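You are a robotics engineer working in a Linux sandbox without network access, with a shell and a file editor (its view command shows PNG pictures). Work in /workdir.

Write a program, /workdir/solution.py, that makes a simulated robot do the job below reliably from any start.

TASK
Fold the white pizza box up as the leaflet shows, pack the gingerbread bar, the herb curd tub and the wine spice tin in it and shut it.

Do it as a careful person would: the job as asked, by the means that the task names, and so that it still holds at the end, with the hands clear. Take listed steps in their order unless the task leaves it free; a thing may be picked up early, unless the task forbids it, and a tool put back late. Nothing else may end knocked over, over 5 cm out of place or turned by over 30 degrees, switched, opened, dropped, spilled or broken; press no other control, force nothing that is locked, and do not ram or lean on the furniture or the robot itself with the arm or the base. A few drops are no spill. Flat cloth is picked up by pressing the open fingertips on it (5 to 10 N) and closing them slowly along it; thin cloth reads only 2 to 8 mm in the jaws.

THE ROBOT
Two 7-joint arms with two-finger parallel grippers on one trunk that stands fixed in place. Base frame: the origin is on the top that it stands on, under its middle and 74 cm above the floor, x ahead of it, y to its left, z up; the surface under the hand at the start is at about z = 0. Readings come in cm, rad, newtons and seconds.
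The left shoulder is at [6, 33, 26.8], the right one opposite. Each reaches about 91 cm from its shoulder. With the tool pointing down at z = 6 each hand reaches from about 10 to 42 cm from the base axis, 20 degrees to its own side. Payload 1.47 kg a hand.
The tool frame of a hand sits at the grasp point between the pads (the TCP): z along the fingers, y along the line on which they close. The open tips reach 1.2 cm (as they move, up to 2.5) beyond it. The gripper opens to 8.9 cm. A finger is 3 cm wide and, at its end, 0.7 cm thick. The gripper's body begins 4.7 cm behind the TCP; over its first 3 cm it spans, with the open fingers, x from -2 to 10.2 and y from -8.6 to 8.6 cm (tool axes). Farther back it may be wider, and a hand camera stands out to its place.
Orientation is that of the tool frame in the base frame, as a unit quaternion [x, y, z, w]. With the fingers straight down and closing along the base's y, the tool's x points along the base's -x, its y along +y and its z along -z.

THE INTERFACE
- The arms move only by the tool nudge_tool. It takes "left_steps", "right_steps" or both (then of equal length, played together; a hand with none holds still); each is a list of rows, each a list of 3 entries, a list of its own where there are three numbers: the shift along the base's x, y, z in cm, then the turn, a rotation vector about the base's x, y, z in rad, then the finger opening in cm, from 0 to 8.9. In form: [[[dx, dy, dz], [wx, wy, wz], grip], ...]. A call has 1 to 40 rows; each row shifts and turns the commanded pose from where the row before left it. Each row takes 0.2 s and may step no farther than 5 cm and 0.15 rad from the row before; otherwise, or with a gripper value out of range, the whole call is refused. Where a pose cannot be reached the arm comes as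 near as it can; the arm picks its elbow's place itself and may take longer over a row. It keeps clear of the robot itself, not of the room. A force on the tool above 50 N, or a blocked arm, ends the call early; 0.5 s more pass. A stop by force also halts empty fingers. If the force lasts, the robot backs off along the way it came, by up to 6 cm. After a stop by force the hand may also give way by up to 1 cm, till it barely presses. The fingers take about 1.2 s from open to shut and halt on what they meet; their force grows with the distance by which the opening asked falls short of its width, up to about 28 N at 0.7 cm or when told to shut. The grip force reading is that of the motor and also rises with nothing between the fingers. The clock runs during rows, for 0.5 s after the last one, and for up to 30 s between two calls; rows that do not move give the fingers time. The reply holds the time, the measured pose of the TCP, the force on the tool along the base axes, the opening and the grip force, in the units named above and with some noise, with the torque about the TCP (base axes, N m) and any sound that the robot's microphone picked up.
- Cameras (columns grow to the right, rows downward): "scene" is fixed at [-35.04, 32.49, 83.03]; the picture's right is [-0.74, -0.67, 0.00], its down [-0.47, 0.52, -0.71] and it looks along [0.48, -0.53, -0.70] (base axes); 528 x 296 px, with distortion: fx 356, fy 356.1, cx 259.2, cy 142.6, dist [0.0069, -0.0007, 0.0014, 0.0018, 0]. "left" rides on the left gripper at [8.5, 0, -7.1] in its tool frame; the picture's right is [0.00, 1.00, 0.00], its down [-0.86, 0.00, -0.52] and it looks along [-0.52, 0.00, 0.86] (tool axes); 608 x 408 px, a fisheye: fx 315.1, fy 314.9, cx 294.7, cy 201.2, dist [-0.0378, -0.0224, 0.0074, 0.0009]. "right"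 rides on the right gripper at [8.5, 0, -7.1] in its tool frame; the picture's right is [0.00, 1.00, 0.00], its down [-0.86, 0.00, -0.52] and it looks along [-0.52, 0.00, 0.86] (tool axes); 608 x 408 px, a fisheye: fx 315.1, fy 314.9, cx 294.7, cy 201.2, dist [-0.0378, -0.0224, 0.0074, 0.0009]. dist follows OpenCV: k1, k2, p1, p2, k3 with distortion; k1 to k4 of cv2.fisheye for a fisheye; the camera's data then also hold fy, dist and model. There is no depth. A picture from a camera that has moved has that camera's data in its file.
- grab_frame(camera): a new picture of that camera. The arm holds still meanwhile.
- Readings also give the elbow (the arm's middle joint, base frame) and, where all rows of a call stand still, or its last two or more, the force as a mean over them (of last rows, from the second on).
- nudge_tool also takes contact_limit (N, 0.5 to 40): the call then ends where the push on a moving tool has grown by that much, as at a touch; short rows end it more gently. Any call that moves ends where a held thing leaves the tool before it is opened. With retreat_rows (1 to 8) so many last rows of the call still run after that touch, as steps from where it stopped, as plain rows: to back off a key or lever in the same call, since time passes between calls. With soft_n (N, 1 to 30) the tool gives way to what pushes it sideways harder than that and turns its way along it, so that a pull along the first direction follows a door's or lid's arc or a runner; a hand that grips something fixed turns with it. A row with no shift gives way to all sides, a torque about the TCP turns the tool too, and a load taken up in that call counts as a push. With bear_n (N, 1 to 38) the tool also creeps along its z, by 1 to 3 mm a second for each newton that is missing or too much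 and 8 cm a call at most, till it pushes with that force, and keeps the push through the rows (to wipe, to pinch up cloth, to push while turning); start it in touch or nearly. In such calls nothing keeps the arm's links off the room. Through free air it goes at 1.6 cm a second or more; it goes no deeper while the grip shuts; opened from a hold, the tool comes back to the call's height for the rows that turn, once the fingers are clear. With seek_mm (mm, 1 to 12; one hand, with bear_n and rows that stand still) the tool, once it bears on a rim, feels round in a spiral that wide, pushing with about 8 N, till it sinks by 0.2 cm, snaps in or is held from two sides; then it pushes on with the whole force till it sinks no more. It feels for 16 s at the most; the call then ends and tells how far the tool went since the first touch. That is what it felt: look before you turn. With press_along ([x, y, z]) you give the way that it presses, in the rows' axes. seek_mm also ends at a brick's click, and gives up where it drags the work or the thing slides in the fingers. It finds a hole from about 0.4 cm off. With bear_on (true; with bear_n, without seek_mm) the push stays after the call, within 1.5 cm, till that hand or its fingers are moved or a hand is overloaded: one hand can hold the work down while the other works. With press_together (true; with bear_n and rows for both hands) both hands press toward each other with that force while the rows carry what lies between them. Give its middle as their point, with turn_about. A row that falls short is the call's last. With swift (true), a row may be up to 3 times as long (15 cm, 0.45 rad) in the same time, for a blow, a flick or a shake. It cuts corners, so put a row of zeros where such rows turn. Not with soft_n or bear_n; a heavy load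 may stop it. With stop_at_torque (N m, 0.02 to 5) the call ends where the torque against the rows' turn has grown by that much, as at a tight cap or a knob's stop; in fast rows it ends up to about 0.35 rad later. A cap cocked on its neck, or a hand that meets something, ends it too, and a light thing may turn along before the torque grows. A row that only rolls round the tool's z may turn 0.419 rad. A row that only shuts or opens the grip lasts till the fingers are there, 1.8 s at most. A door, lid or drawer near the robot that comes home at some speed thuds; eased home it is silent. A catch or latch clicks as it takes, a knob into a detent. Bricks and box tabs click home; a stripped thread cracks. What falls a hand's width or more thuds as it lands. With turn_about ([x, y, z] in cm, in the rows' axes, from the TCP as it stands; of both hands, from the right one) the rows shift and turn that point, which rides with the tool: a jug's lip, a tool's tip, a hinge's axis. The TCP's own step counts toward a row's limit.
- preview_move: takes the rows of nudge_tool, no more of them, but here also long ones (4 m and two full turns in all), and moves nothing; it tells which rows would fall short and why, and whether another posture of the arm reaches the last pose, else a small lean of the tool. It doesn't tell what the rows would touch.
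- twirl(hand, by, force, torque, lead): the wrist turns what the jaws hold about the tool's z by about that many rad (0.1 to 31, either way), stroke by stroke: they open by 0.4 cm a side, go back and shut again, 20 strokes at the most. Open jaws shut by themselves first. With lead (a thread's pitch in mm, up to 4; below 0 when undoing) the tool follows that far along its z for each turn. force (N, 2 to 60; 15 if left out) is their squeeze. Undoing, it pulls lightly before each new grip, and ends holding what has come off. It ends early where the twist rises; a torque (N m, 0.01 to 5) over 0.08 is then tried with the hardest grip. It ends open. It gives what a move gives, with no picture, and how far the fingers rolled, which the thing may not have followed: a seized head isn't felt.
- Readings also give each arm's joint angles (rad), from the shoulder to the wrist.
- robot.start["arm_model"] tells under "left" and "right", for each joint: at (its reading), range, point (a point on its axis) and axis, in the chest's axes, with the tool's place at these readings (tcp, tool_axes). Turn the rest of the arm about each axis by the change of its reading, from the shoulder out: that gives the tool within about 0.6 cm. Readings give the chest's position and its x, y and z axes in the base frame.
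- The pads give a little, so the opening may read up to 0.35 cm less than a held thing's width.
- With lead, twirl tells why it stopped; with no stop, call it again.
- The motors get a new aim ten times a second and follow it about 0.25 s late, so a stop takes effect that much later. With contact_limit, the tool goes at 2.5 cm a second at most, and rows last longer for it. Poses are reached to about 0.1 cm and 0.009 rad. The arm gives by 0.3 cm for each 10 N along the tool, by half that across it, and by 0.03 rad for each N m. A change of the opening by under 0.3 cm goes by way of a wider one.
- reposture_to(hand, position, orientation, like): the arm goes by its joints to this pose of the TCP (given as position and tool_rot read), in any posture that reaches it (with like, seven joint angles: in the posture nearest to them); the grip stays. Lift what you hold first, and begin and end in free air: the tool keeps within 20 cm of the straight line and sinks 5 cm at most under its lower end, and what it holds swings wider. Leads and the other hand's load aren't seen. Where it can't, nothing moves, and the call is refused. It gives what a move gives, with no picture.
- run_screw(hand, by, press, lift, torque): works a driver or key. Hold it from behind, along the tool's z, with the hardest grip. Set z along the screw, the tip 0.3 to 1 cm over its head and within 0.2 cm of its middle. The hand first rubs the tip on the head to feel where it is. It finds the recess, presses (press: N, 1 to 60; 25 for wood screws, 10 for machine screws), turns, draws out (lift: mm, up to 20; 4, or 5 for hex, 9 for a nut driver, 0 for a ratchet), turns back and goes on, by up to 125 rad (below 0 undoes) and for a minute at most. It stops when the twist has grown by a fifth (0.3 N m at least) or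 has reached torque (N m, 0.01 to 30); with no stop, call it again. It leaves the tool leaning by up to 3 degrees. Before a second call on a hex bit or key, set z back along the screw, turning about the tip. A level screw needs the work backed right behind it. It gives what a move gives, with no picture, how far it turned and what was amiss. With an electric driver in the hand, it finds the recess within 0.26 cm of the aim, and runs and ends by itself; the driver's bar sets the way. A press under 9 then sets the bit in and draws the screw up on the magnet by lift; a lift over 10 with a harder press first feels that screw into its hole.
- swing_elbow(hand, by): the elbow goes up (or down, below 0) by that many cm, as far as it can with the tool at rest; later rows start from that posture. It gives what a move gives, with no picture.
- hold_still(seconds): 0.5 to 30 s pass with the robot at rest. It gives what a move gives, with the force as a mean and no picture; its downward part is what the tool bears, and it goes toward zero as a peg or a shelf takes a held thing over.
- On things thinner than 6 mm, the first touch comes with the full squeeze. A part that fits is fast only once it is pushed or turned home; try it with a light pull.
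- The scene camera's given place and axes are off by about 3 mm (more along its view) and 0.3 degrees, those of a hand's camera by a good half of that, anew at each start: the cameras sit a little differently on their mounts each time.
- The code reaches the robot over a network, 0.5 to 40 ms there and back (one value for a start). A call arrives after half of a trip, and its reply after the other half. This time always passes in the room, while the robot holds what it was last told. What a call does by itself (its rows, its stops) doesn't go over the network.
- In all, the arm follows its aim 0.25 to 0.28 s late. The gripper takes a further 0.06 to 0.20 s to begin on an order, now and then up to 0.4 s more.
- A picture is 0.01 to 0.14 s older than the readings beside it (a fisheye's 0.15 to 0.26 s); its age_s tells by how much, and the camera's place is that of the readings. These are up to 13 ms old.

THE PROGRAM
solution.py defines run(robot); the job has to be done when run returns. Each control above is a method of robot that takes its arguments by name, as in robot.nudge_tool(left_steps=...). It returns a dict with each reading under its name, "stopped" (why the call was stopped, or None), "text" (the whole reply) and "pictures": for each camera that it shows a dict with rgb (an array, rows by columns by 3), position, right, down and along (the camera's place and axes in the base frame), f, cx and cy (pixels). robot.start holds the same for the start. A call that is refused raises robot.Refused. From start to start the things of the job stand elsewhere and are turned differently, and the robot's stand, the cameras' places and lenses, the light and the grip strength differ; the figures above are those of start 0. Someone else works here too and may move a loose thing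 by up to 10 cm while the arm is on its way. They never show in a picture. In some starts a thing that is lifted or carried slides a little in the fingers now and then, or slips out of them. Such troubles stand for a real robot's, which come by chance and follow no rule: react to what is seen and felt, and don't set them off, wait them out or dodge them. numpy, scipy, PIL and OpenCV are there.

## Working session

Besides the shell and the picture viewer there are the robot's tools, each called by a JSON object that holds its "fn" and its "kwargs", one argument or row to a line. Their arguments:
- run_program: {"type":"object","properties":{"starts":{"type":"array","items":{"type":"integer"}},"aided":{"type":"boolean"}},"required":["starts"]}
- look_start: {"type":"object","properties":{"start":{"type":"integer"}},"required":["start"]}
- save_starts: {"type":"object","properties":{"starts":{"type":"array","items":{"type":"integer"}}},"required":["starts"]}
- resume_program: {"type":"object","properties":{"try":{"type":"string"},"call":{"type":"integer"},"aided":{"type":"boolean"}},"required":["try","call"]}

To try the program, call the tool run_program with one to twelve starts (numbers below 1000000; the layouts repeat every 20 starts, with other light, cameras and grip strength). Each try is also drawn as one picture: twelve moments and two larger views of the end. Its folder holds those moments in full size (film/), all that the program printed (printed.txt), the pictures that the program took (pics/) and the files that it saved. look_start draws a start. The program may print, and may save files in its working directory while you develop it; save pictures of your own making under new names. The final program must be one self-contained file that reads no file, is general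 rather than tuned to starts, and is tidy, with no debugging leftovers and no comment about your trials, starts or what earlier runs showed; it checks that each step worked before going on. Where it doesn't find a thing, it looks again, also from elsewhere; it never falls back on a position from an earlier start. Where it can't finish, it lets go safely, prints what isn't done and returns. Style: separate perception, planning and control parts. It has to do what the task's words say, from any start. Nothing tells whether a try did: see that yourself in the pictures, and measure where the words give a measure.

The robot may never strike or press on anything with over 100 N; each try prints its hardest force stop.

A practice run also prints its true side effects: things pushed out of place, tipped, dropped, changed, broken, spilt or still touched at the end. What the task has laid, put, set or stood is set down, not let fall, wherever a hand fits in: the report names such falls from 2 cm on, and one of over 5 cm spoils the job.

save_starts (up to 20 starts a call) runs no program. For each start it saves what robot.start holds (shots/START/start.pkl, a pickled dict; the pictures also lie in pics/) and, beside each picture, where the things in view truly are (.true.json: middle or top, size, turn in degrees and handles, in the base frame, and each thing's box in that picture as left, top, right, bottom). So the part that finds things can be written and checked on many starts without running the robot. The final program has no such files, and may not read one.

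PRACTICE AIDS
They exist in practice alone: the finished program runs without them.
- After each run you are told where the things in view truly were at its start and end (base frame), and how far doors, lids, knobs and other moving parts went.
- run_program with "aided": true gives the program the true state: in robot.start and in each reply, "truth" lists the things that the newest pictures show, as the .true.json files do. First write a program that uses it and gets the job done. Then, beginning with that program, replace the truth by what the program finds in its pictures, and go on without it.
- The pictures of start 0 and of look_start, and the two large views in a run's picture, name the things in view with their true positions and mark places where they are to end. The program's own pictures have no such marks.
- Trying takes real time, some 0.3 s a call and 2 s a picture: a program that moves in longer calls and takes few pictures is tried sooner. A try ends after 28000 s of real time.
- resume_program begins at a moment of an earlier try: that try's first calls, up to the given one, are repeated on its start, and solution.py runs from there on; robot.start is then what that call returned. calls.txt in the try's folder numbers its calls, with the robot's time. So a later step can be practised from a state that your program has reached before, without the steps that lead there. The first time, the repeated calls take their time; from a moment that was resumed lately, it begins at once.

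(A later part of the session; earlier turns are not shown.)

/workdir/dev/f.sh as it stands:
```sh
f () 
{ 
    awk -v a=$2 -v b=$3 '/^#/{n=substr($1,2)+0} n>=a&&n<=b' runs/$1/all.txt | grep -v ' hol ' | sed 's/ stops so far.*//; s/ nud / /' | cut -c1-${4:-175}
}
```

View /workdir/runs/063_start16/film.png

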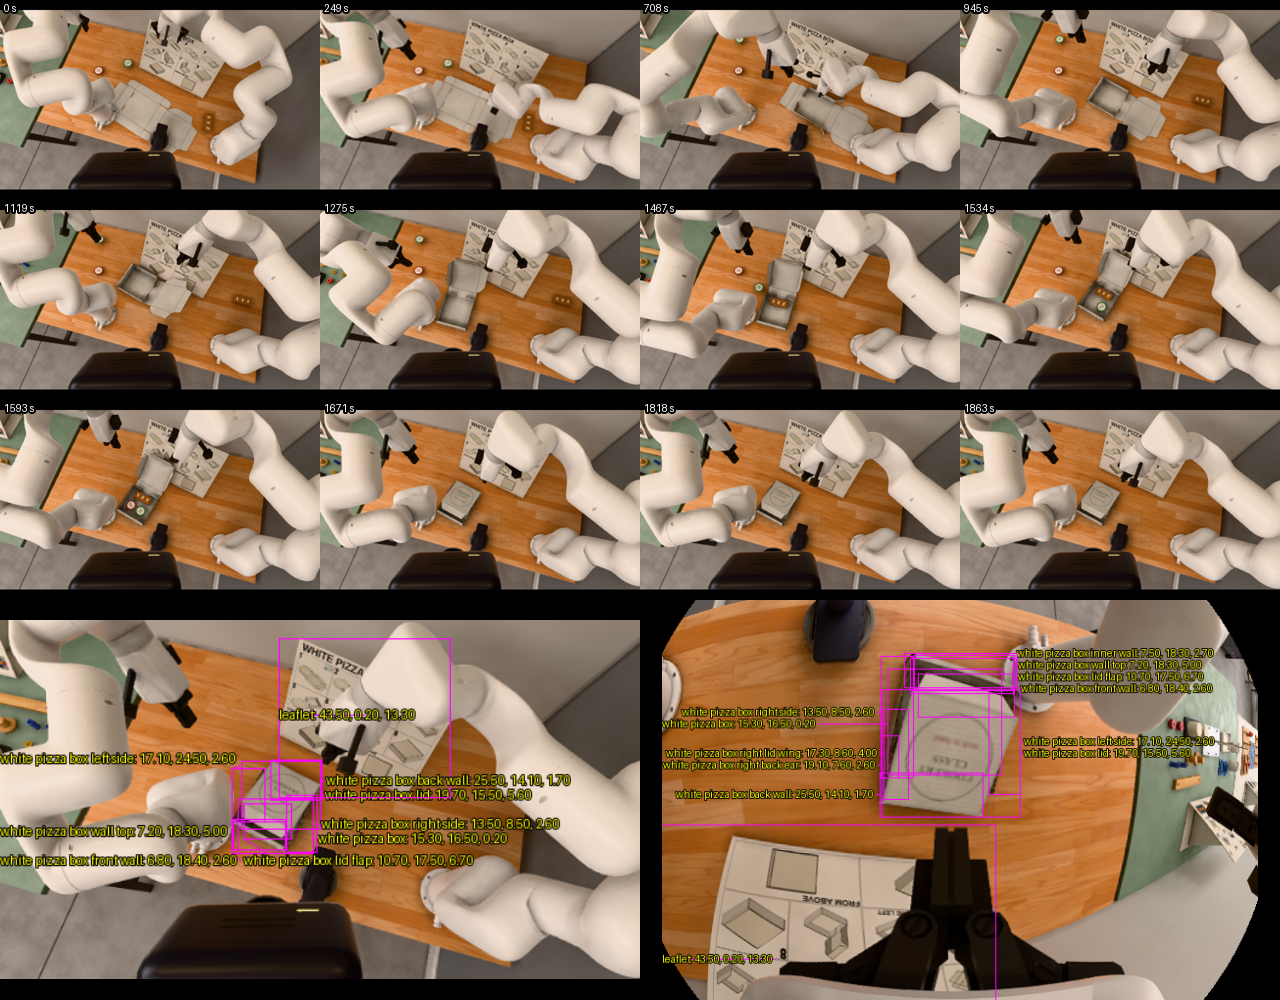

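```bash
cd /workdir && . dev/f.sh; f 063_start16 850 900 230; echo; f 063_start2 607 664 230
```

```text
#850 1591 R(10.29 14.79 37.67) w0.01 F(1 0 -0) d(0.1 -0.5 0) WT=82 BW=26 Ld=16 F=58 LS=89 LW=64 LBE=82 RS=89 RW=63 RBE=82 
#851 1592 rep L(-11.99 8.77 37.66) w0.01 F(-0 0 0) q[ 0.  -0.7  0.   2.1  0.2  1.8  1.7] d(0.1 -0.5 0)  
>>>   saw [ 15.8  16.2 253.8] err [ 0.3  0.2 -1.2]
>>>   cast L:WingPeg R:WingPeg c5.7 
#856 1596 rep L(-12.30 18.95 16.17) w0.01 F(0 0 0) q[ 0.2 -0.   0.   2.2  0.1  1.4  1.5] d(0.3 -0.2 1)  
#857 1597 rep R(12.38 18.96 16.20) w0.01 F(-0 0 -0) q[ 0.7 -0.  -0.   2.2  0.4  1.2  2.3] d(0.3 -0.2 1)  
#862 1601 L(-12.25 19.04 11.33) w0.01 F(0 0 -0) R(12.20 18.88 11.27) w0.01 F(-0 0 -0) d(0.3 -0.2 1) WT=82 BW=26 Ld=16 F=58 LS=89 LW=64 LBE=82 RS=89 RW=63 RBE=82 
#863 1604 L(-8.84 18.94 11.30) w0.01 F(-4 1 0) R(8.60 18.90 11.18) w0.01 F(4 -0 -0) d(0.3 -0.3 1) WT=82 BW=24 Ld=17 F=58 LS=89 LW=103 LBE=81 RS=89 RW=104 RBE=82 
#864 1606 L(-8.83 9.96 14.79) w0.01 F(-2 0 2) R(8.59 9.88 14.71) w0.01 F(3 -1 0) d(0.3 -1.4 1) WT=82 BW=44 Ld=32 F=58 LS=89 LW=98 LBE=85 RS=89 RW=105 RBE=85 
#865 1607 L(-8.77 2.97 13.42) w0.01 F(-2 1 -1) R(8.50 3.02 13.50) w0.01 F(6 0 6) d(0.2 -1.5 1) WT=82 IW=97 BW=43 Ld=59 F=58 LS=89 LW=98 LBE=85 RS=89 RW=101 RBE=85 
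#866 1609 L(-8.66 -1.74 10.63) w0.01 F(-2 -0 3) R(8.45 -1.78 10.80) w0.01 F(5 -1 9) d(0.1 -1.3 1) FW=90 WT=82 IW=97 Ld=87 F=58 LS=92 LW=105 LBE=139 RS=92 RW=106 RBE=136 
#867 1611 L(-8.64 -3.65 8.12) w0.01 F(0 -1 -0) R(8.45 -3.55 8.28) w0.01 F(-0 -0 4) d(0.1 -0.9 2) FW=90 WT=82 IW=97 Ld=105 F=58 LS=91 LW=96 LBE=172 RS=91 RW=96 RBE=172 
#868 1613 L(-8.63 -4.25 6.10) w0.01 F(-1 -1 -1) R(8.47 -4.29 6.26) w0.01 F(2 -1 3) d(0.0 -0.5 2) FW=90 WT=82 IW=97 Ld=119 F=58 LS=91 LW=98 LBE=172 RS=91 RW=98 RBE=172 
#869 1615 L(-11.20 -4.22 6.11) w0.01 F(1 0 -0) R(11.14 -4.25 6.04) w0.01 F(0 0 -0) d(0.3 -0.4 2) FW=90 WT=82 IW=97 Ld=109 F=58 LS=90 LW=97 LBE=172 RS=90 RW=97 RBE=172 
#870 1616 L(-11.27 -4.27 13.23) w0.01 F(1 0 -0) R(11.18 -4.18 13.18) w0.01 F(-1 0 -1) d(0.3 -0.4 2) FW=90 WT=82 IW=97 Ld=109 F=58 LS=90 LW=97 LBE=172 RS=90 RW=97 RBE=172 
#871 1618 rep L(-17.04 0.56 34.92) w0.01 F(-0 0 0) q[-0.5 -0.7  0.   2.2  0.3  2.1  2.6] d(0.3 -0.4 2)  
#872 1620 rep R(10.12 7.31 37.47) w0.01 F(0 1 -0) q[ 1.  -0.4  0.   2.   0.2  1.4  2.6] d(0.3 -0.4 2)  
>>>   saw [ 15.3  16.  256.5] moved [-0.5 -0.2  2.8] BW=35(35) Ld=108(109) F=63(58) LBE=80(172) RBE=83(172)
>>> == tuck in the flap t1621
#877 1630 rep R(-0.02 8.53 11.83) w0.01 F(0 0 0) q[ 1.1  0.2 -0.   2.   0.2  1.  -0.4] d(-0.0 0.0 -0)  
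#878 1634 rep L(-5.36 -30.89 50.52) w0.01 F(-1 -0 0) q[ 2.  -0.6  0.   1.8  0.7  2.3  0.7] d(-0.0 0.0 -0)  
#879 1636 rep L(0.00 -11.03 13.77) w0.01 F(2 1 0) q[ 1.9 -0.8  0.   2.9 -0.1  1.4  0.2] d(-0.0 0.0 -0)  
#884 1641 R(-0.12 5.01 6.88) w0.01 F(1 0 4) d(-0.1 -0.0 -0) FW=90 WT=82 BW=40 Ld=115 F=58 LS=89 LW=99 LBE=172 RS=89 RW=99 RBE=172 
#885 1644 L(-0.06 -9.74 10.39) w0.01 F(0 1 0) R(-0.12 4.96 6.87) w0.01 F(0 0 3) d(-0.1 -0.0 -0) FW=90 WT=82 IW=97 BW=40 Ld=115 F=58 LW=99 LBE=172 RW=99 RFE=90 RBE=172 
#886 1647 L(-0.04 -6.15 8.00) w0.01 F(0 1 1) R(-0.12 5.04 6.84) w0.01 F(0 2 3) d(-0.1 -0.0 -0) FW=90 WT=82 IW=97 BW=40 Ld=115 F=66 LW=99 LFE=90 LBE=172 RW=99 RFE=90 
#887 1649 L(-0.06 -6.59 6.39) w0.01 F(-0 -1 1) R(-0.09 4.76 6.47) w0.01 F(-2 -0 5) d(-0.1 -0.0 -0) FW=89 WT=82 IW=97 BW=41 Ld=117 F=63 LW=100 LFE=90 LBE=172 RW=100 RFE=90 
#888 1650 L(-0.10 -7.01 6.26) w0.01 F(0 -1 -0) R(-0.10 4.69 6.19) w0.01 F(2 0 10) d(-0.1 -0.0 -0) FW=89 WT=82 IW=97 BW=41 Ld=119 F=59 LW=101 LFE=90 LBE=172 RW=101 RFE=90 
#889 1652 L(-0.05 -7.20 6.34) w0.01 F(0 -1 1) R(-0.12 4.64 5.94) w0.01 F(5 0 13) d(-0.1 -0.0 -0) FW=89 WT=82 IW=97 BW=40 Ld=121 F=59 LW=102 LFE=90 LBE=172 RW=102 RFE=90 
#890 1655 L(-0.05 -12.17 13.30) w0.01 F(1 -1 -1) R(-0.18 4.58 5.78) w0.01 F(2 0 10) d(-0.1 -0.0 0) FW=89 WT=82 BW=40 Ld=122 F=59 LS=88 LW=104 LBE=172 RS=88 RW=104 RBE=172 
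#891 1658 R(-0.04 5.61 12.50) w0.01 F(0 -0 1) d(-0.1 -0.0 0) FW=89 WT=82 IW=97 BW=40 Ld=122 F=59 LW=105 LBE=172 RW=105 RFE=90 RBE=172 
#892 1660 L(-0.07 -12.24 21.10) w0.01 F(1 0 -1) d(-0.1 -0.0 0) WT=82 IW=97 BW=40 Ld=122 F=59 LS=88 LW=105 LBE=172 RS=88 RW=105 RBE=172 
#893 1663 rep L(-7.52 -2.64 46.57) w0.01 F(0 -0 -0) q[ 1.5 -0.7  0.   1.9 -0.4  2.4  1.9] d(-0.1 -0.0 0)  
#894 1666 rep L(-17.28 1.22 34.65) w0.01 F(-0 0 -0) q[-0.5 -0.7 -0.   2.3  0.3  2.1  2.6] d(-0.1 -0.0 0)  
#895 1670 rep R(10.73 6.80 37.08) w0.01 F(-0 0 0) q[ 1.  -0.4  0.1  2.   0.2  1.4  2.6] d(-0.1 -0.0 0)  
>>>   saw [ 15.4  16.  256.2] BW=40(40) Ld=123(122) F=57(59) LW=88(105) LBE=80(172) RW=88(105) RBE=83(172)
>>> == tuck in the flap t1671
#900 1681 rep R(0.04 6.24 11.02) w0.01 F(0 -0 -0) q[ 1.1  0.2  0.   2.   0.3  0.9 -0.3] d(-0.1 -0.1 1)  

#608 1100 rep R(12.31 17.71 17.15) w0.01 F(-1 1 -0) q[ 1.4 -0.6  0.   2.7 -0.1  1.1 -1.7] d(-0.2 -0.0 0)  
#609 1106 rep L(-12.30 17.73 17.01) w0.02 F(-0 0 0) q[ 0.8  0.2  0.   1.8  0.1  1.2 -2.4] d(-0.2 -0.0 0)  
#614 1110 L(-12.22 17.69 12.01) w0.02 F(-0 -0 0) R(12.20 17.75 12.10) w0.01 F(-1 1 2) d(-0.2 -0.0 0) BW=34 Ld=14 F=57 LS=90 LW=63 LFE=90 LBE=85 RS=90 RW=64 RBE=85 
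#615 1112 L(-8.69 17.63 12.06) w0.02 F(-3 -0 -1) R(8.67 17.73 12.08) w0.01 F(4 1 1) d(-0.2 0.1 0) BW=33 Ld=15 F=57 LS=90 LW=104 LFE=90 LBE=85 RS=90 RW=104 RBE=85 
#616 1114 L(-8.67 10.01 14.61) w0.02 F(-4 1 0) R(8.75 10.03 14.53) w0.01 F(2 -1 1) d(-0.2 -0.0 0) BW=54 Ld=26 F=57 LS=90 LW=104 LFE=90 LBE=87 RS=90 RW=99 RBE=87 
#617 1116 L(-8.67 3.11 13.32) w0.02 F(-2 -0 0) R(8.62 3.16 13.37) w0.01 F(2 1 0) d(-0.1 -0.0 0) BW=76 Ld=32 F=57 LS=90 LW=103 LFE=90 LBE=89 RS=90 RW=100 RFE=90 RBE=89 
#618 1118 L(-8.56 -1.73 10.35) w0.02 F(-2 1 -0) R(8.68 -1.77 10.43) w0.01 F(1 -1 2) d(-0.1 -0.1 0) WT=81 Ld=50 F=57 LS=90 LW=98 LFE=90 LBE=89 RS=90 RW=98 RFE=90 RBE=89 
#619 1120 L(-8.66 -3.64 8.10) w0.02 F(-2 -2 4) R(8.61 -3.70 8.21) w0.01 F(3 -2 5) d(-0.1 0.3 1) FW=90 WT=81 IW=98 Ld=60 F=57 LS=91 LW=96 LFE=90 RS=91 RW=96 RFE=90 
#620 1122 L(-8.60 -4.23 5.97) w0.02 F(-2 -1 -0) R(8.63 -4.07 6.06) w0.01 F(1 1 1) d(-0.3 1.6 2) FW=90 WT=81 IW=98 Ld=65 F=57 LS=92 LW=95 LFE=90 RS=92 RW=92 RFE=90 
#621 1124 L(-11.25 -4.21 5.90) w0.02 F(0 -1 -0) R(11.23 -4.10 5.95) w0.01 F(-1 -0 -1) d(0.1 1.6 2) FW=90 WT=81 IW=98 Ld=65 F=57 LS=92 LW=90 LFE=90 RS=92 RW=90 RFE=90 
#622 1125 L(-11.24 -4.27 12.91) w0.02 F(0 0 -1) R(11.20 -4.06 12.88) w0.01 F(0 1 -1) d(0.1 1.6 2) FW=90 WT=81 IW=98 Ld=65 F=57 LS=92 LW=90 LFE=90 RS=92 RW=90 RFE=90 
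#623 1128 rep R(0.11 20.83 32.27) w0.01 F(-1 1 -0) q[ 0.3 -1.  -0.   2.7  0.8  1.3 -1.5] d(0.1 1.6 2)  
#624 1131 rep L(0.11 -20.51 32.27) w0.02 F(0 1 -1) q[-0.8 -0.7 -0.1  2.4  0.6  2.  -2.3] d(0.1 1.6 2)  
>>>   saw [ 25.9  10.5 182.5] moved [ 0.  -1.7  2.5] BW=86(85) Ld=63(65) F=56(57)
>>> == tuck in the flap t1132
#629 1139 rep L(-0.01 -11.07 13.79) w0.02 F(-0 0 -0) q[ 0.2 -0.5  0.   2.7  0.3  1.3  0.1] d(0.1 -0.1 -0)  
#630 1142 rep R(0.00 7.86 11.63) w0.01 F(-1 -0 0) q[ 1.  -0.2  0.1  2.6  0.2  0.6  0.8] d(0.1 -0.1 -0)  
#635 1148 R(0.02 4.71 6.96) w0.01 F(2 -0 4) d(-0.0 -0.1 -0) FW=90 WT=81 IW=98 BW=89 Ld=66 F=57 LS=92 LW=90 LBE=90 RS=92 RW=90 
#636 1150 L(0.15 -9.78 10.40) w0.02 F(0 -0 0) R(0.01 4.71 6.95) w0.01 F(1 1 5) d(-0.0 -0.1 0) FW=90 WT=81 IW=98 BW=89 Ld=67 F=57 LS=92 LW=90 LBE=90 RS=92 RW=90 
#637 1154 L(0.04 -6.59 8.03) w0.02 F(0 -11 2) R(-0.07 5.26 6.76) w0.01 F(0 7 4) d(0.0 0.3 -0) FW=90 WT=81 IW=98 BW=85 Ld=73 F=125 LS=92 LW=90 LBE=89 RS=92 RW=90 
#638 1155 L(0.11 -6.84 6.43) w0.02 F(-1 -9 1) R(-0.08 4.97 6.40) w0.01 F(-0 6 7) d(0.0 0.6 0) FW=90 WT=81 IW=98 BW=86 Ld=78 F=119 LS=92 LW=90 LBE=89 RS=92 RW=90 
#639 1157 L(0.14 -7.19 6.18) w0.02 F(-1 -7 -4) R(-0.05 4.69 6.34) w0.01 F(3 8 14) d(0.0 0.6 0) FW=90 WT=81 IW=98 BW=88 Ld=76 F=118 LS=92 LW=90 LBE=90 RS=92 RW=90 
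#640 1158 L(0.13 -7.39 6.10) w0.02 F(-0 -5 -5) R(-0.09 4.48 6.31) w0.01 F(5 8 23) d(0.0 0.6 0) FW=90 WT=81 IW=98 BW=90 Ld=74 F=117 LS=91 LW=90 LBE=90 RS=91 RW=90 
#641 1162 L(0.06 -12.31 13.32) w0.02 F(1 0 -0) R(-0.07 4.53 5.41) w0.01 F(-2 1 4) d(0.0 0.6 0) FW=90 WT=81 IW=98 BW=88 Ld=89 F=90 LS=91 LW=88 LBE=90 RS=91 RW=88 
#642 1164 R(0.06 5.56 12.55) w0.01 F(0 0 -1) d(0.0 0.6 0) FW=90 WT=81 IW=98 BW=88 Ld=89 F=90 LS=91 LW=88 LBE=90 RS=91 RW=88 
#643 1168 rep L(-0.91 -20.96 32.21) w0.02 F(0 1 -0) q[-0.7 -0.7 -0.   2.4  0.6  1.9 -2.3] d(0.0 0.6 0)  
#644 1170 rep R(0.50 12.07 37.08) w0.01 F(0 -0 0) q[ 1.  -0.5 -0.   2.   0.1  1.4  2.5] d(0.0 0.6 0)  
>>>   saw [ 26.    9.8 182.8] moved [ 0.1 -0.7  0.2] BW=88(88) Ld=90(89) F=85(90)
>>> NOT felt right
>>> == press the lid shut t1171
#649 1178 rep R(0.88 19.09 38.49) w0.01 F(0 1 -0) q[ 0.7 -0.7 -0.   2.2  0.2  1.5  2.2] d(0.1 -0.1 0)  
#650 1180 rep L(0.05 -2.18 10.36) w0.02 F(-1 1 1) q[ 0.9 -0.3  0.   2.7 -0.1  1.  -2.1] d(0.1 -0.1 0)  
#655 1184 L(-0.08 -2.44 6.57) w0.02 F(-1 0 0) d(0.1 -0.1 0) FW=90 WT=81 IW=98 BW=88 Ld=89 F=90 LS=91 RS=91 RW=88 RFE=90 RBE=90 
#656 1186 L(-0.12 -2.45 5.79) w0.02 F(-1 1 1) d(0.1 -0.1 0) FW=90 WT=81 IW=98 BW=88 Ld=89 F=90 LS=91 RS=91 RW=88 RFE=90 RBE=90 
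#657 1187 L(-0.09 -2.52 5.31) w0.02 F(-2 -0 2) d(0.1 -0.1 0) FW=90 WT=81 IW=98 BW=88 Ld=91 F=88 LS=91 RS=91 RW=88 RFE=90 RBE=90 
#658 1188 L(0.02 -2.25 10.32) w0.02 F(0 -0 -0) d(0.1 -0.1 0) FW=90 WT=81 IW=98 BW=88 Ld=91 F=88 LS=91 RS=91 RW=88 RFE=90 RBE=90 
#659 1191 rep L(-1.06 -21.06 32.21) w0.02 F(1 1 0) q[-0.7 -0.7 -0.   2.4  0.6  1.9 -2.2] d(0.1 -0.1 0)  
#660 1192 rep R(0.50 12.08 36.95) w0.01 F(0 0 0) q[ 0.9 -0.5  0.   2.1  0.1  1.4  2.5] d(0.1 -0.1 0)  
>>>   saw [ 25.9   9.8 182.8] BW=88(88) Ld=90(91)
>>> == press the lid shut t1193
```

```bash
cd /workdir && . dev/f.sh; f 063_start16 744 775 200; echo; f 063_start16 57 95 170; cat tmp/m0.txt | sed 's/  */ /g' | grep -v '^ ' | cut -c1-60
```

```text
#744 1427 L(-19.87 7.34 32.34) w0.00 F(-0 -0 0) d(0.3 -0.2 2) WT=82 BW=27 Ld=17 F=58 LS=89 LW=64 LBE=82 RS=89 RW=63 RBE=82 
>>>   saw [ 12.1  16.  269. ]
#749 1436 rep L(-6.86 11.62 42.89) w0.00 F(-1 -0 -1) q[ 0.4 -0.7  0.   2.   0.1  2.   2. ] d(-0.1 -0.2 1)  
#750 1440 rep R(16.14 33.97 32.25) w0.00 F(-0 0 -0) q[0.6 0.7 0.  0.7 0.1 2.2 1.1] d(-0.1 -0.2 1)  
#751 1443 rep R(-20.33 11.78 7.56) w0.00 F(0 -0 -0) q[ 1.2  0.9  0.   1.2  0.1  1.  -0.9] d(-0.1 -0.2 1)  
#752 1445 R(-20.16 11.89 8.43) w8.00 F(0 1 0) d(-0.1 -0.2 1) FW=90 WT=82 IW=97 BW=27 Ld=17 F=58 LS=89 LW=64 LBE=82 RW=63 RBE=82 
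>>>   confirm [0.  0.5 0.8] q0.40
>>>   carry herb curd tub right 120 -12 c4.3 [24.4 35.7] to [  9.7  12.7 449. ] true [ 24.2  36.  -73. ]
#759 1451 R(-20.19 11.73 1.41) w8.00 F(0 -0 -0) d(-0.1 -0.2 1) FW=90 WT=82 IW=97 BW=27 Ld=17 F=58 LS=89 LW=64 LBE=82 RW=63 RBE=82 
#760 1453 R(-20.25 11.62 0.49) w0.01 F(-1 0 -1) d(-0.1 -0.2 1) FW=90 WT=82 IW=97 BW=27 Ld=17 F=58 LS=89 LW=64 LBE=82 RW=63 RBE=82 
>>> !! Could not pack the herb curd tub, as the fingers did not close on the herb curd tub.
#761 1455 R(-19.00 12.36 7.38) w0.01 F(-1 1 0) d(-0.1 -0.2 1) FW=90 WT=82 IW=97 BW=27 Ld=17 F=58 LS=89 LW=64 LBE=82 RW=63 RBE=82 
#762 1462 rep R(10.69 -11.47 13.94) w0.01 F(-1 0 0) q[1.3 0.3 0.  2.1 0.7 1.5 1.6] d(-0.1 -0.2 1)  
#763 1464 rep R(11.81 12.07 37.79) w0.01 F(-0 0 -1) q[ 0.9 -0.3  0.   1.9  0.3  1.4  2.5] d(-0.1 -0.2 1)  
#764 1466 rep L(-11.34 11.60 37.73) w0.00 F(1 1 -0) q[-0.1 -0.8  0.   2.2  0.2  1.9  1.6] d(-0.1 -0.2 1)  
>>>   saw [ 12.1  16.3 269.2]
>>>   slide R:SideGrip to [ 18.  16. 255.] c0.8+2.4 
#769 1473 rep R(8.11 -0.02 8.17) w0.01 F(-0 -0 -0) q[ 1.3  0.   0.1  2.4 -0.   0.7 -1.7] d(0.2 -0.2 1)  
#770 1475 R(8.12 -0.02 8.16) w3.50 F(-1 -1 0) d(0.2 -0.2 1) FW=90 WT=82 IW=97 BW=27 Ld=17 LS=89 LW=64 LBE=82 RS=89 RW=63 RBE=82 
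#775 1479 R(8.07 -0.07 2.18) w3.50 F(-1 -0 -0) d(0.2 -0.2 1) FW=90 WT=82 IW=97 BW=27 Ld=17 LS=89 LBE=82 RS=89 RW=63 RFE=90 RBE=82 

#58 138 rep R(-5.00 19.99 8.24) w0.01 F(-0 0 1) q[ 1.1 -0.3  0.1  2.7  0.   0.7  1.2] d(0.0 -0.1 0)  
#59 144 rep L(-4.96 4.06 8.34) w0.00 F(-0 1 -1) q[ 1.  -0.6 -0.   2.9 -0.   0.8 -2.3] d(0.0 -0.1 0)  
#64 150 L(-4.97 3.98 0.65) w0.00 F(-0 -1 0) R(-4.99 19.98 0.78) w0.01 F(0 1 -0) d(0.0 -0.1 0) LS=20 
#65 152 L(-5.02 3.98 0.27) w0.00 F(3 -3 9) R(-5.05 19.96 0.29) w0.01 F(0 3 4) d(0.0 -0.1 0) LS=20 
#66 154 L(-5.37 4.37 0.27) w0.00 F(3 -4 6) R(-4.52 20.03 0.30) w0.01 F(-5 1 9) d(0.0 -0.1 0) LS=20 
#67 156 L(-5.68 4.92 0.29) w0.00 F(2 -4 9) R(-3.17 20.66 0.29) w0.01 F(-3 -1 6) d(-0.2 0.1 -2) LS=20 
#68 157 L(-5.07 4.05 6.92) w0.00 F(-1 0 -0) R(-4.62 20.33 7.02) w0.01 F(1 -0 -0) d(1.2 0.2 7) LS=20 
#69 163 rep L(1.16 -18.31 35.31) w0.00 F(-1 -0 -1) q[-0.7 -0.6  0.   2.2  0.3  2.1  2.5] d(1.2 0.2 7)  
#70 168 rep R(-13.13 19.94 40.89) w0.01 F(-0 1 -0) q[ 0.5 -0.4 -0.   1.9  0.5  1.8 -2.7] d(1.2 0.2 7)  
>>>   saw [ 16.8  16.  172. ] moved [-1.2  0.   7. ]
>>>   cast L:SideFold R:Press c24.7 
>>>   slide L:Press R:Press to [ 18.  16. 165.] c1.9+3.0 
#75 182 rep L(-4.98 4.02 8.28) w0.00 F(-1 -0 0) q[ 1.  -0.5 -0.   2.9 -0.   0.8 -2.3] d(0.0 -0.1 0)  
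#76 187 rep R(-4.99 20.01 8.33) w0.01 F(-0 -0 -0) q[ 1.1 -0.3  0.1  2.8  0.   0.7  1.3] d(0.0 -0.1 0)  
#81 193 L(-4.95 3.97 0.83) w0.00 F(0 0 0) R(-4.93 20.04 0.54) w0.01 F(1 -1 -1) d(0.0 -0.1 0) LS=20 
#82 195 L(-5.00 4.04 0.29) w0.00 F(1 -0 4) R(-5.00 19.96 0.28) w0.01 F(-2 2 7) d(0.0 -0.2 0) LS=20 
#83 197 L(-5.25 4.14 0.29) w0.00 F(4 -2 8) R(-4.59 19.90 0.29) w0.01 F(-5 1 10) d(0.0 -0.2 0) LS=20 
#84 198 L(-5.68 4.38 0.28) w0.00 F(5 -2 11) R(-3.72 20.20 0.28) w0.01 F(-5 -1 8) d(-0.1 -0.1 -1) LS=20 
#85 200 L(-5.03 3.96 7.04) w0.00 F(0 -1 0) R(-4.75 20.35 6.89) w0.01 F(-1 0 0) d(1.1 0.2 6) LS=20 
#86 206 rep L(1.15 -18.24 35.31) w0.00 F(-0 0 1) q[-0.6 -0.6  0.   2.2  0.3  2.1  2.5] d(1.1 0.2 6)  
#87 211 rep R(-13.13 19.99 40.83) w0.01 F(-1 -1 -0) q[ 0.5 -0.4 -0.   1.9  0.5  1.8 -2.7] d(1.1 0.2 6)  
>>>   saw [ 16.8  16.  171.5] moved [-1.2  0.   6.5]
>>>   cast L:SideFold R:Press c24.7 
>>>   slide L:Press R:Press to [ 18.  16. 165.] c1.9+3.0 
#92 225 rep L(-5.01 3.95 8.32) w0.00 F(-0 -1 -0) q[ 1.  -0.5 -0.   2.9 -0.   0.8 -2.3] d(-0.1 -0.1 -0)  
#93 230 rep R(-5.00 20.05 8.32) w0.01 F(0 1 0) q[ 1.1 -0.3  0.   2.8  0.   0.7  1.3] d(-0.1 -0.1 -0)  
0 130s v1 sight 0.98 0.97 >18,-8,195(1) peelR1 sideR0 >24,-4
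1 91s v0 sight 0.98 1.00 peelR1 sideR1 >26,-8,180(0) peelL1 
Could not pack the gingerbread bar, as there is no room to c
Could not pack the gingerbread bar, as there is no room to c
Could not pack the gingerbread bar, as there is no room to c
Could not pack the gingerbread bar, as there is no room to c
Could not pack the gingerbread bar, as there is no room to c
2 653s v1 sight 0.96 0.82 >18,-12,150(0) peelR3 sideR2 wR:46
3 97s v6 sight 0.98 0.88 peelL1 sideR2 >22,-16,150(0) peelR1
4 103s v1 sight 0.95 0.82 >28,0,165(1) peelL1 sideL0 peelR1 
5 82s v0 sight 0.96 0.88 >20,8,165(1) peelL1 sideL0 >24,8,16
6 90s v1 sight 0.97 1.00 gR:26,-52(2) peelL0 sideL0 >24,4,18
7 104s v1 sight 0.96 0.93 peelR1 >20,-12,165(2) sideR1 >24,-
8 92s v2 sight 0.96 0.95 >12,-8,165(1) peelL2 sideL3 hL:46,2
9 90s v1 sight 0.96 0.97 >16,-8,165(1) peelR2 sideR3 wL:46,3
11 98s v0 sight 0.96 0.82 peelR2 sideR2 hL:46,24(1) >26,3,16
12 95s v0 sight 0.95 0.82 peelR1 sideR3 >24,-12,180(0) peelL
13 72s v1 sight 0.98 0.95 peelL1 sideL2 >24,12,165(0) peelR1
14 75s v1 sight 0.97 0.93 peelR1 sideR3 >22,-12,195(0) peelL
15 85s v3 sight 0.95 0.82 >12,-12,165(1) peelL2 sideL4 hR:46
```

```bash
cd /workdir && cat src/20_world_model.py | sed -n 1,175p; cat src/10_robot_model.py | sed -n 1,75p
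```

```text
# ======================================================================================
# Models: the box, the goods and the room
# ======================================================================================

CARD = 0.3
WALL = 4.85
LID = 16.25
SIDE_X = 8.1
EAR_Y = 8.35
END_Y = 8.65
WING_X = 7.75

FRONT = ("front wall", "wall top", "inner wall")
LID_CHAIN = ("back wall", "lid", "flap")

Panel = namedtuple("Panel", "parent hinge outward outlines")


def side_of(sx):
    return "left side" if sx < 0 else "right side"


def ear_of(sx, sy):
    return f"{'left' if sx < 0 else 'right'} {'front' if sy < 0 else 'back'} ear"


def wing_of(sx):
    return "left wing" if sx < 0 else "right wing"


def blank():
    """The panels of the flat blank, parents first, each made of convex outlines."""
    def strip(y0, half0, y1, half1):
        return [(-half0, y0), (half0, y0), (half1, y1), (-half1, y1)]

    def mirrored(outline, sx, sy=1):
        return [(sx * x, sy * y) for x, y in outline]

    side = [(SIDE_X, -EAR_Y), (12.95, -EAR_Y), (12.95, EAR_Y), (SIDE_X, EAR_Y)]
    ears = {sy: [(8.4, EAR_Y), (12.8, EAR_Y), (12.8, end - 2), (11.8, end), (8.4, end)]
            for sy, end in ((-1, 14.4), (1, 13.8))}
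    tab = [(2.6, -18.8), (6.2, -18.8), (5.9, -19.1), (2.9, -19.1)]
    wing = [(WING_X, 13.9), (9.6, 15), (10.9, 16.7), (11.7, 18.8), (11.7, 27.7), (WING_X, 29.05)]
    panels = {
        "base": Panel(None, 0 * Y, Y, [strip(-END_Y, 8.15, END_Y, 8.15)]),
        "front wall": Panel("base", -END_Y * Y, -Y, [strip(-END_Y, 8.3, -13.5, 8.3)]),
        "wall top": Panel("front wall", -13.5 * Y, -Y, [strip(-13.5, 8.3, -14.2, 7.8)]),
        "inner wall": Panel("wall top", -14.2 * Y, -Y,
                            [strip(-14.2, 7.8, -18.8, 7.5), tab, mirrored(tab, -1)]),
        "back wall": Panel("base", END_Y * Y, Y, [strip(END_Y, 8.2, 13.5, 8.2)]),
        "lid": Panel("back wall", 13.5 * Y, Y, [strip(13.5, WING_X, 29.75, WING_X)]),
        "flap": Panel("lid", 29.75 * Y, Y, [strip(29.75, 7.25, 33.8, 6.05)])}
    for sx in SIGNS:
        panels[side_of(sx)] = Panel("base", sx * SIDE_X * X, sx * X, [mirrored(side, sx)])
        panels[wing_of(sx)] = Panel("lid", sx * WING_X * X, sx * X, [mirrored(wing, sx)])
        for sy in SIGNS:
            panels[ear_of(sx, sy)] = Panel(side_of(sx), sy * EAR_Y * Y, sy * Y, [mirrored(ears[sy], sx, sy)])
    return panels


PANELS = blank()
SLABS = [(name, np.array([(x, y, z) for x, y in outline for z in (0, CARD)]))
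         for name, panel in PANELS.items() for outline in panel.outlines]


def edge_pieces(panel):
    """Both ends of pieces of about 1 cm along the edges of a panel, but for its own hinge."""
    ring, pieces = np.array([(x, y, CARD / 2) for x, y in panel.outlines[0]]), []
    for a, b in zip(ring, np.roll(ring, -1, 0)):
        if panel.parent is None or np.abs((np.array([a, b]) - panel.hinge) @ panel.outward).max() > 0.1:
            marks = np.linspace(a, b, round(length(b - a)) + 1)
            pieces += zip(marks, marks[1:])
    return np.swapaxes(pieces, 0, 1)


EDGES = {name: edge_pieces(panel) for name, panel in PANELS.items()}
BOUNDS = np.array([(np.min(panel.outlines[0], 0), np.max(panel.outlines[0], 0)) for panel in PANELS.values()])
FOLD_AXES = {name: np.cross(panel.outward, Z) for name, panel in PANELS.items()}


class Box(namedtuple("Box", "place angles")):
    """Where the box is (x, y, yaw), and how far each panel is folded against its parent."""

    @property
    def frame(self):
        return on_table(self.place)

    @property
    def corners(self):
        """Some points that span the box, in the base frame."""
        return np.concatenate([solid[::4] for solid in self.solids()])

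    @property
    def stance(self):
        return tuple(self.angles[name] for name in LID_CHAIN)

    @property
    def ajar(self):
        return 180 - sum(self.stance[:2])

    def to_base(self, place):
        return self.place + spin(Z, self.place[2]) @ place

    def from_base(self, place):
        return (place - self.place) @ spin(Z, self.place[2])

    def height_of(self, name):
        """How high the underside of a panel reaches."""
        corners = np.concatenate([corners[::2] for each, corners in SLABS if each == name])
        return apply(self.panel_frames()[name], corners)[:, 2].max()

    def folded(self, angles):
        return Box(self.place, {**self.angles, **angles})

    def panel_frames(self):
        """For each panel, the pose that takes it from the flat blank into the box frame."""
        frames = {None: np.eye(4)}
        for name, panel in PANELS.items():
            frames[name] = frames[panel.parent]
            if self.angles[name]:
                frames[name] = frames[name] @ turn_about(panel.hinge + CARD / 2 * Z,
                                                         FOLD_AXES[name], self.angles[name])
        return frames

    def solids(self):
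        """The corners of each convex piece of card, in the base frame."""
        frame, frames = self.frame, self.panel_frames()
        return [apply(frame @ frames[name], corners) for name, corners in SLABS]

    def outline(self):
        """Points along the edges of all panels, in the box frame."""
        frames, points = self.panel_frames(), []
        for name, corners in SLABS:
            ring = apply(frames[name], corners[::2])
            for a, b in zip(ring, np.roll(ring, -1, 0)):
                points += stages(a, b, int(length(b - a) / 4) + 1)
        return np.unique(np.round(points, 1), axis=0)

    def edges_from(self, eye):
        """The ends of the pieces of all edges in the base frame, and whether an eye sees each."""
        frames = self.frame @ np.array([frame for name, frame in self.panel_frames().items() if name])
        ends = np.concatenate([apply(frame, EDGES[name]) for name, frame in zip(PANELS, frames)], 1)
        local = apply(np.linalg.inv(frames), np.vstack([eye, ends.mean(0)])) - CARD / 2 * Z
        eyes, points = local[:, :1], local[:, 1:]
        share = points[..., 2:] / (points - eyes + 1e-9)[..., 2:]
        crossing = (points + share * (eyes - points))[..., :2]
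        hidden = (share > 0.008) & (share < 1) & (crossing > BOUNDS[:, :1] + 0.1) & (crossing < BOUNDS[:, 1:] - 0.1)
        return ends, ~hidden.all(-1).any(0)

    def gap(self, points, ignored=()):
        """The distance of points in the box frame from the nearest panel that is off the table."""
        frames, gaps = self.panel_frames(), [np.full(points.shape[:-1], 99.0)]
        for name, corners in SLABS:
            if name not in ignored and apply(frames[name], corners)[:, 2].max() > 1:
                local = apply(np.linalg.inv(frames[name]), points)
                gaps.append(length(local - np.clip(local, corners.min(0), corners.max(0))))
        return np.min(gaps, 0)


Good = namedtuple("Good", "name length width height grasp_height berth")

BAR = Good("gingerbread bar", 10.0, 4.5, 2.0, 0.5, (0, 4.7, 0))
TUB = Good("herb curd tub", 5.5, 5.5, 2.5, 0.8, (3.3, -2.3, 0))
TIN = Good("wine spice tin", 5.3, 5.3, 2.2, 0.7, (-3.3, -2.3, 0))
GOODS = (BAR, TUB, TIN)


def good_balls(good, place):
    """Centres and radii of balls that cover a good at a place."""
    ends = np.linspace(-1, 1, 3)[:, None] * (good.length - good.width) / 2
    return apply(on_table(place), ends * X + good.height / 2 * Z), np.full(3, good.width / 2 + 0.2)




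# ======================================================================================
# Models: the robot
# ======================================================================================

class Way(namedtuple("Way", "pose grip")):
    """A pose of the tool with a finger opening."""

    def carried(self, frame):
        return Way(frame @ self.pose, self.grip)

    def shifted(self, offset):
        return self.carried(shift(offset))

    def backed(self, distance):
        return self.shifted(-distance * self.pose[:3, 2])

    def at_height(self, height):
        return self.shifted((height - self.pose[2, 3]) * Z)

    def opened(self, grip):
        return Way(self.pose, grip)


PAD_HALF_WIDTH = 1.5
FINGER_THICKNESS = 0.7
CAMERA_MOUNT = (8.5, 0, -7.1)


def finger_length(grip):
    """How far the fingertips reach beyond the TCP at this opening."""
    return float(np.interp(grip, (0, 2, 4, 6, 7.5, 8.9), (2.44, 2.52, 2.43, 2.1, 1.72, 1.23)))


def tip_at(point, rotation, grip=0.0, across=0.0, along=0.0):
    """The way that puts a point of the fingertips, given in tool x and y, on a point."""
    return Way(pose(rotation, point - rotation @ (across, along, finger_length(grip))), grip)


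def viewing(eye, target, top):
    """The way that puts the hand camera at eye, with a target a little above its picture's middle."""
    along = unit(target - eye)
    top = unit(top - along * (top @ along))
    rotation = pointing(cos(18) * along + sin(18) * top, top)
    return Way(pose(rotation, eye - rotation @ CAMERA_MOUNT), 0.0)


def in_picture(tool, points):
    """For each point, whether it is in the hand camera's picture and clear of the fingers."""
    x, y, z = np.moveaxis(apply(np.linalg.inv(tool), points) - CAMERA_MOUNT, -1, 0)
    return (np.abs(np.degrees(np.arctan2(x, z)) + 17) < 20) & (np.abs(y) < 1.1 * np.hypot(x, z))


def hand_balls(grip):
    """Centres (tool frame) and radii of balls that fill the hand, for one opening or a list."""
    if np.ndim(grip):
        return np.array([hand_balls(each)[0] for each in grip]), hand_balls(0)[1]
    gap, tip = grip / 2, finger_length(grip)
    paired = [(-0.9, gap + 0.35, tip - 0.55, 0.6), (0.9, gap + 0.35, tip - 0.55, 0.6),
              (0, gap + 0.3, -0.4, 1.5), (0, 2.0 + 0.8 * gap, -2.6, 1.3),
              (0, 4.1 + 0.74 * gap, -4.3, 1.3), (0.5, 2.2, -7.8, 3.2), (0.5, 2.0, -12.5, 3.5)]
    single = [(0, 0, -18, 4.2), (0, 0, -23.5, 4.4), (0, -4.3, -17, 1.4), (-4.2, 0, -10, 2.3),
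              (8.9, 0, -8.3, 2.4), (5.5, 0, -10.5, 1.8)]
    balls = np.array([(x, s * y, z, r) for x, y, z, r in paired for s in SIGNS] + single)
    return balls[:, :3], balls[:, 3]


class Arm:
    """The kinematics of one arm, for arrays of poses or of joint angles."""

    UPPER = vec(5.25, 0, 29.3)
    FOREARM = vec(-7.75, 0, 34.25)
    WRIST_OFFSET = 7.6
    TOOL_LENGTH = 24.68
```

```bash
cd /workdir && sed 's/  */ /g' tmp/m0.txt | grep -E '^(2|17|18|19) |^Stop' | cut -c1-600; for r in runs/06[0-3]*; do grep -A1 'slide .:Press' $r/log.txt | grep -v '^--' | sed 's/  */ /g' | paste - - | cut -c1-150; done; . dev/f.sh; grep -n 'tuck\|lower' runs/061_start5/log.txt
```

```text
2 653s v1 sight 0.96 0.82 >18,-12,150(0) peelR3 sideR2 wR:46,24(1) >26,16,165(1) peelR0 sideR0 earL0 >24,-4,165(0) earL2 >26,16,165(0) earL3 earR1 peelL0 rontL2 lidR3 lidR2 lidR2 >16,-4,270(0) wingL0 wingR0 >26,12,180(0) pkR0 gR:24,-36(2) pkR0 pkR0 pkR0 >24,-4,180(0) pkL0 pkL0 FAIL the gingerbread bar does not get into the box
17 78s v0 sight 0.95 0.88 peelR4 sideR3 peelR1 gR:26,-52(3) >22,4,180(0) sideL4 earL1 >22,0,180(0) earL2 earR1 >24,4,180(0) earR1 peelL4 rontL3 lidR0 lidR1 lidR1 >20,8,270(0) wingL0 wingR1 pkR0 gR:24,8(7) pkR1 hR:17,4(3) pkR1 wL:17,11(3) lidL2 flapL1 lidL0
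18 78s v3 sight 0.98 1.00 >16,4,180(1) peelL1 sideL1 >22,8,180(0) peelR2 >22,4,180(2) sideL8 >20,0,180(0) earL4 earL3 earR1 earR3 >20,8,165(0) peelL3 rontL3 >22,12,180(0) lidR1 >18,4,180(0) lidR1 lidR1 wingR1 >20,-16,270(0) wingR0 pkL0 gR:24,-16(5) pkL1 hL:17,-19(3) pkL1 wL:17,-12(2) lidL4 flapR3 lidL0
19 82s v1 sight 0.94 0.88 >18,-8,165(1) peelR1 sideL1 hL:50,32(1) >30,12,150(0) peelR1 sideR0 earL0 >22,-4,165(1) earL2 >26,8,150(0) earR1 earR0 peelL0 rontL1 >20,4,180(0) lidR0 lidR1 lidR1 >30,20,285(0) wingL0 wingL0 pkR0 gR:34,21(3) >32,20,270(0) pkR1 hL:29,16(5) pkR1 wR:29,23(2) lidL1 flapR0 lidR0
#13 slide L:Press R:Press to [ 22. -4. 180.] c0.9+1.2 	#30 saw [ 22.6 -6.2 182. ] moved [ 0.6 -2.2 2. ]
#56 slide L:Press R:Press to [ 22. -4. 180.] c1.0+1.3 	#73 saw [ 21.9 -4.5 180.8]
#13 slide L:Press R:Press to [ 20. 8. 165.] c1.1+0.5 	#30 saw [ 20.5 4.4 171.2] moved [ 0.5 -3.6 6.2]
#13 slide L:Press R:Press to [ 22. -4. 180.] c0.9+1.2 	#30 saw [ 22.4 -6.2 181.8] moved [ 0.4 -2.2 1.8]
#30 slide R:Press L:Press to [ 22. -4. 180.] c0.1+1.2 	#48 saw [ 22. -4.2 180.2]
#13 slide L:Press R:Press to [ 20. 8. 165.] c1.1+0.5 	#30 saw [ 20.5 4.6 171. ] moved [ 0.5 -3.4 6. ]
#13 slide L:Press R:Press to [ 12. -12. 165.] c1.3+2.3 	#30 saw [ 12.3 -13.6 174.2] moved [ 0.3 -1.6 9.2]
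#57 slide L:Press to [ 12. -4. 180.] c2.1+3.1 	#74 saw [ 12.4 -7.1 176.8] moved [ 0.4 -3.1 -3.2]
#74 slide L:Press to [ 12. -4. 180.] c2.2+3.1 	#89 saw [ 12.3 -4.4 178.2] moved [ 0.3 -0.4 -1.8]
#13 slide R:Press L:Press to [ 16. 16. 180.] c1.3+0.9 	#30 saw [ 16.4 16.4 174.5] moved [ 0.4 0.4 -5.5]
#57 slide L:Press R:Press to [ 18. 16. 165.] c2.1+3.0 	#74 saw [ 16.8 16. 172. ] moved [-1.2 0. 7. ]
#74 slide L:Press R:Press to [ 18. 16. 165.] c1.9+3.0 	#91 saw [ 16.8 16. 171.5] moved [-1.2 0. 6.5]
#91 slide L:Press R:Press to [ 18. 16. 165.] c1.9+3.0 	#108 saw [ 17.1 15.9 170. ] moved [-0.9 -0.1 5. ]
#108 slide L:Press R:Press to [ 18. 16. 165.] c1.8+3.0 	#125 saw [ 17.1 15.9 169.8] moved [-0.9 -0.1 4.8]
64:#630 == lower the lid with its wings inside t1098
66:#651 == tuck in the flap t1130
```

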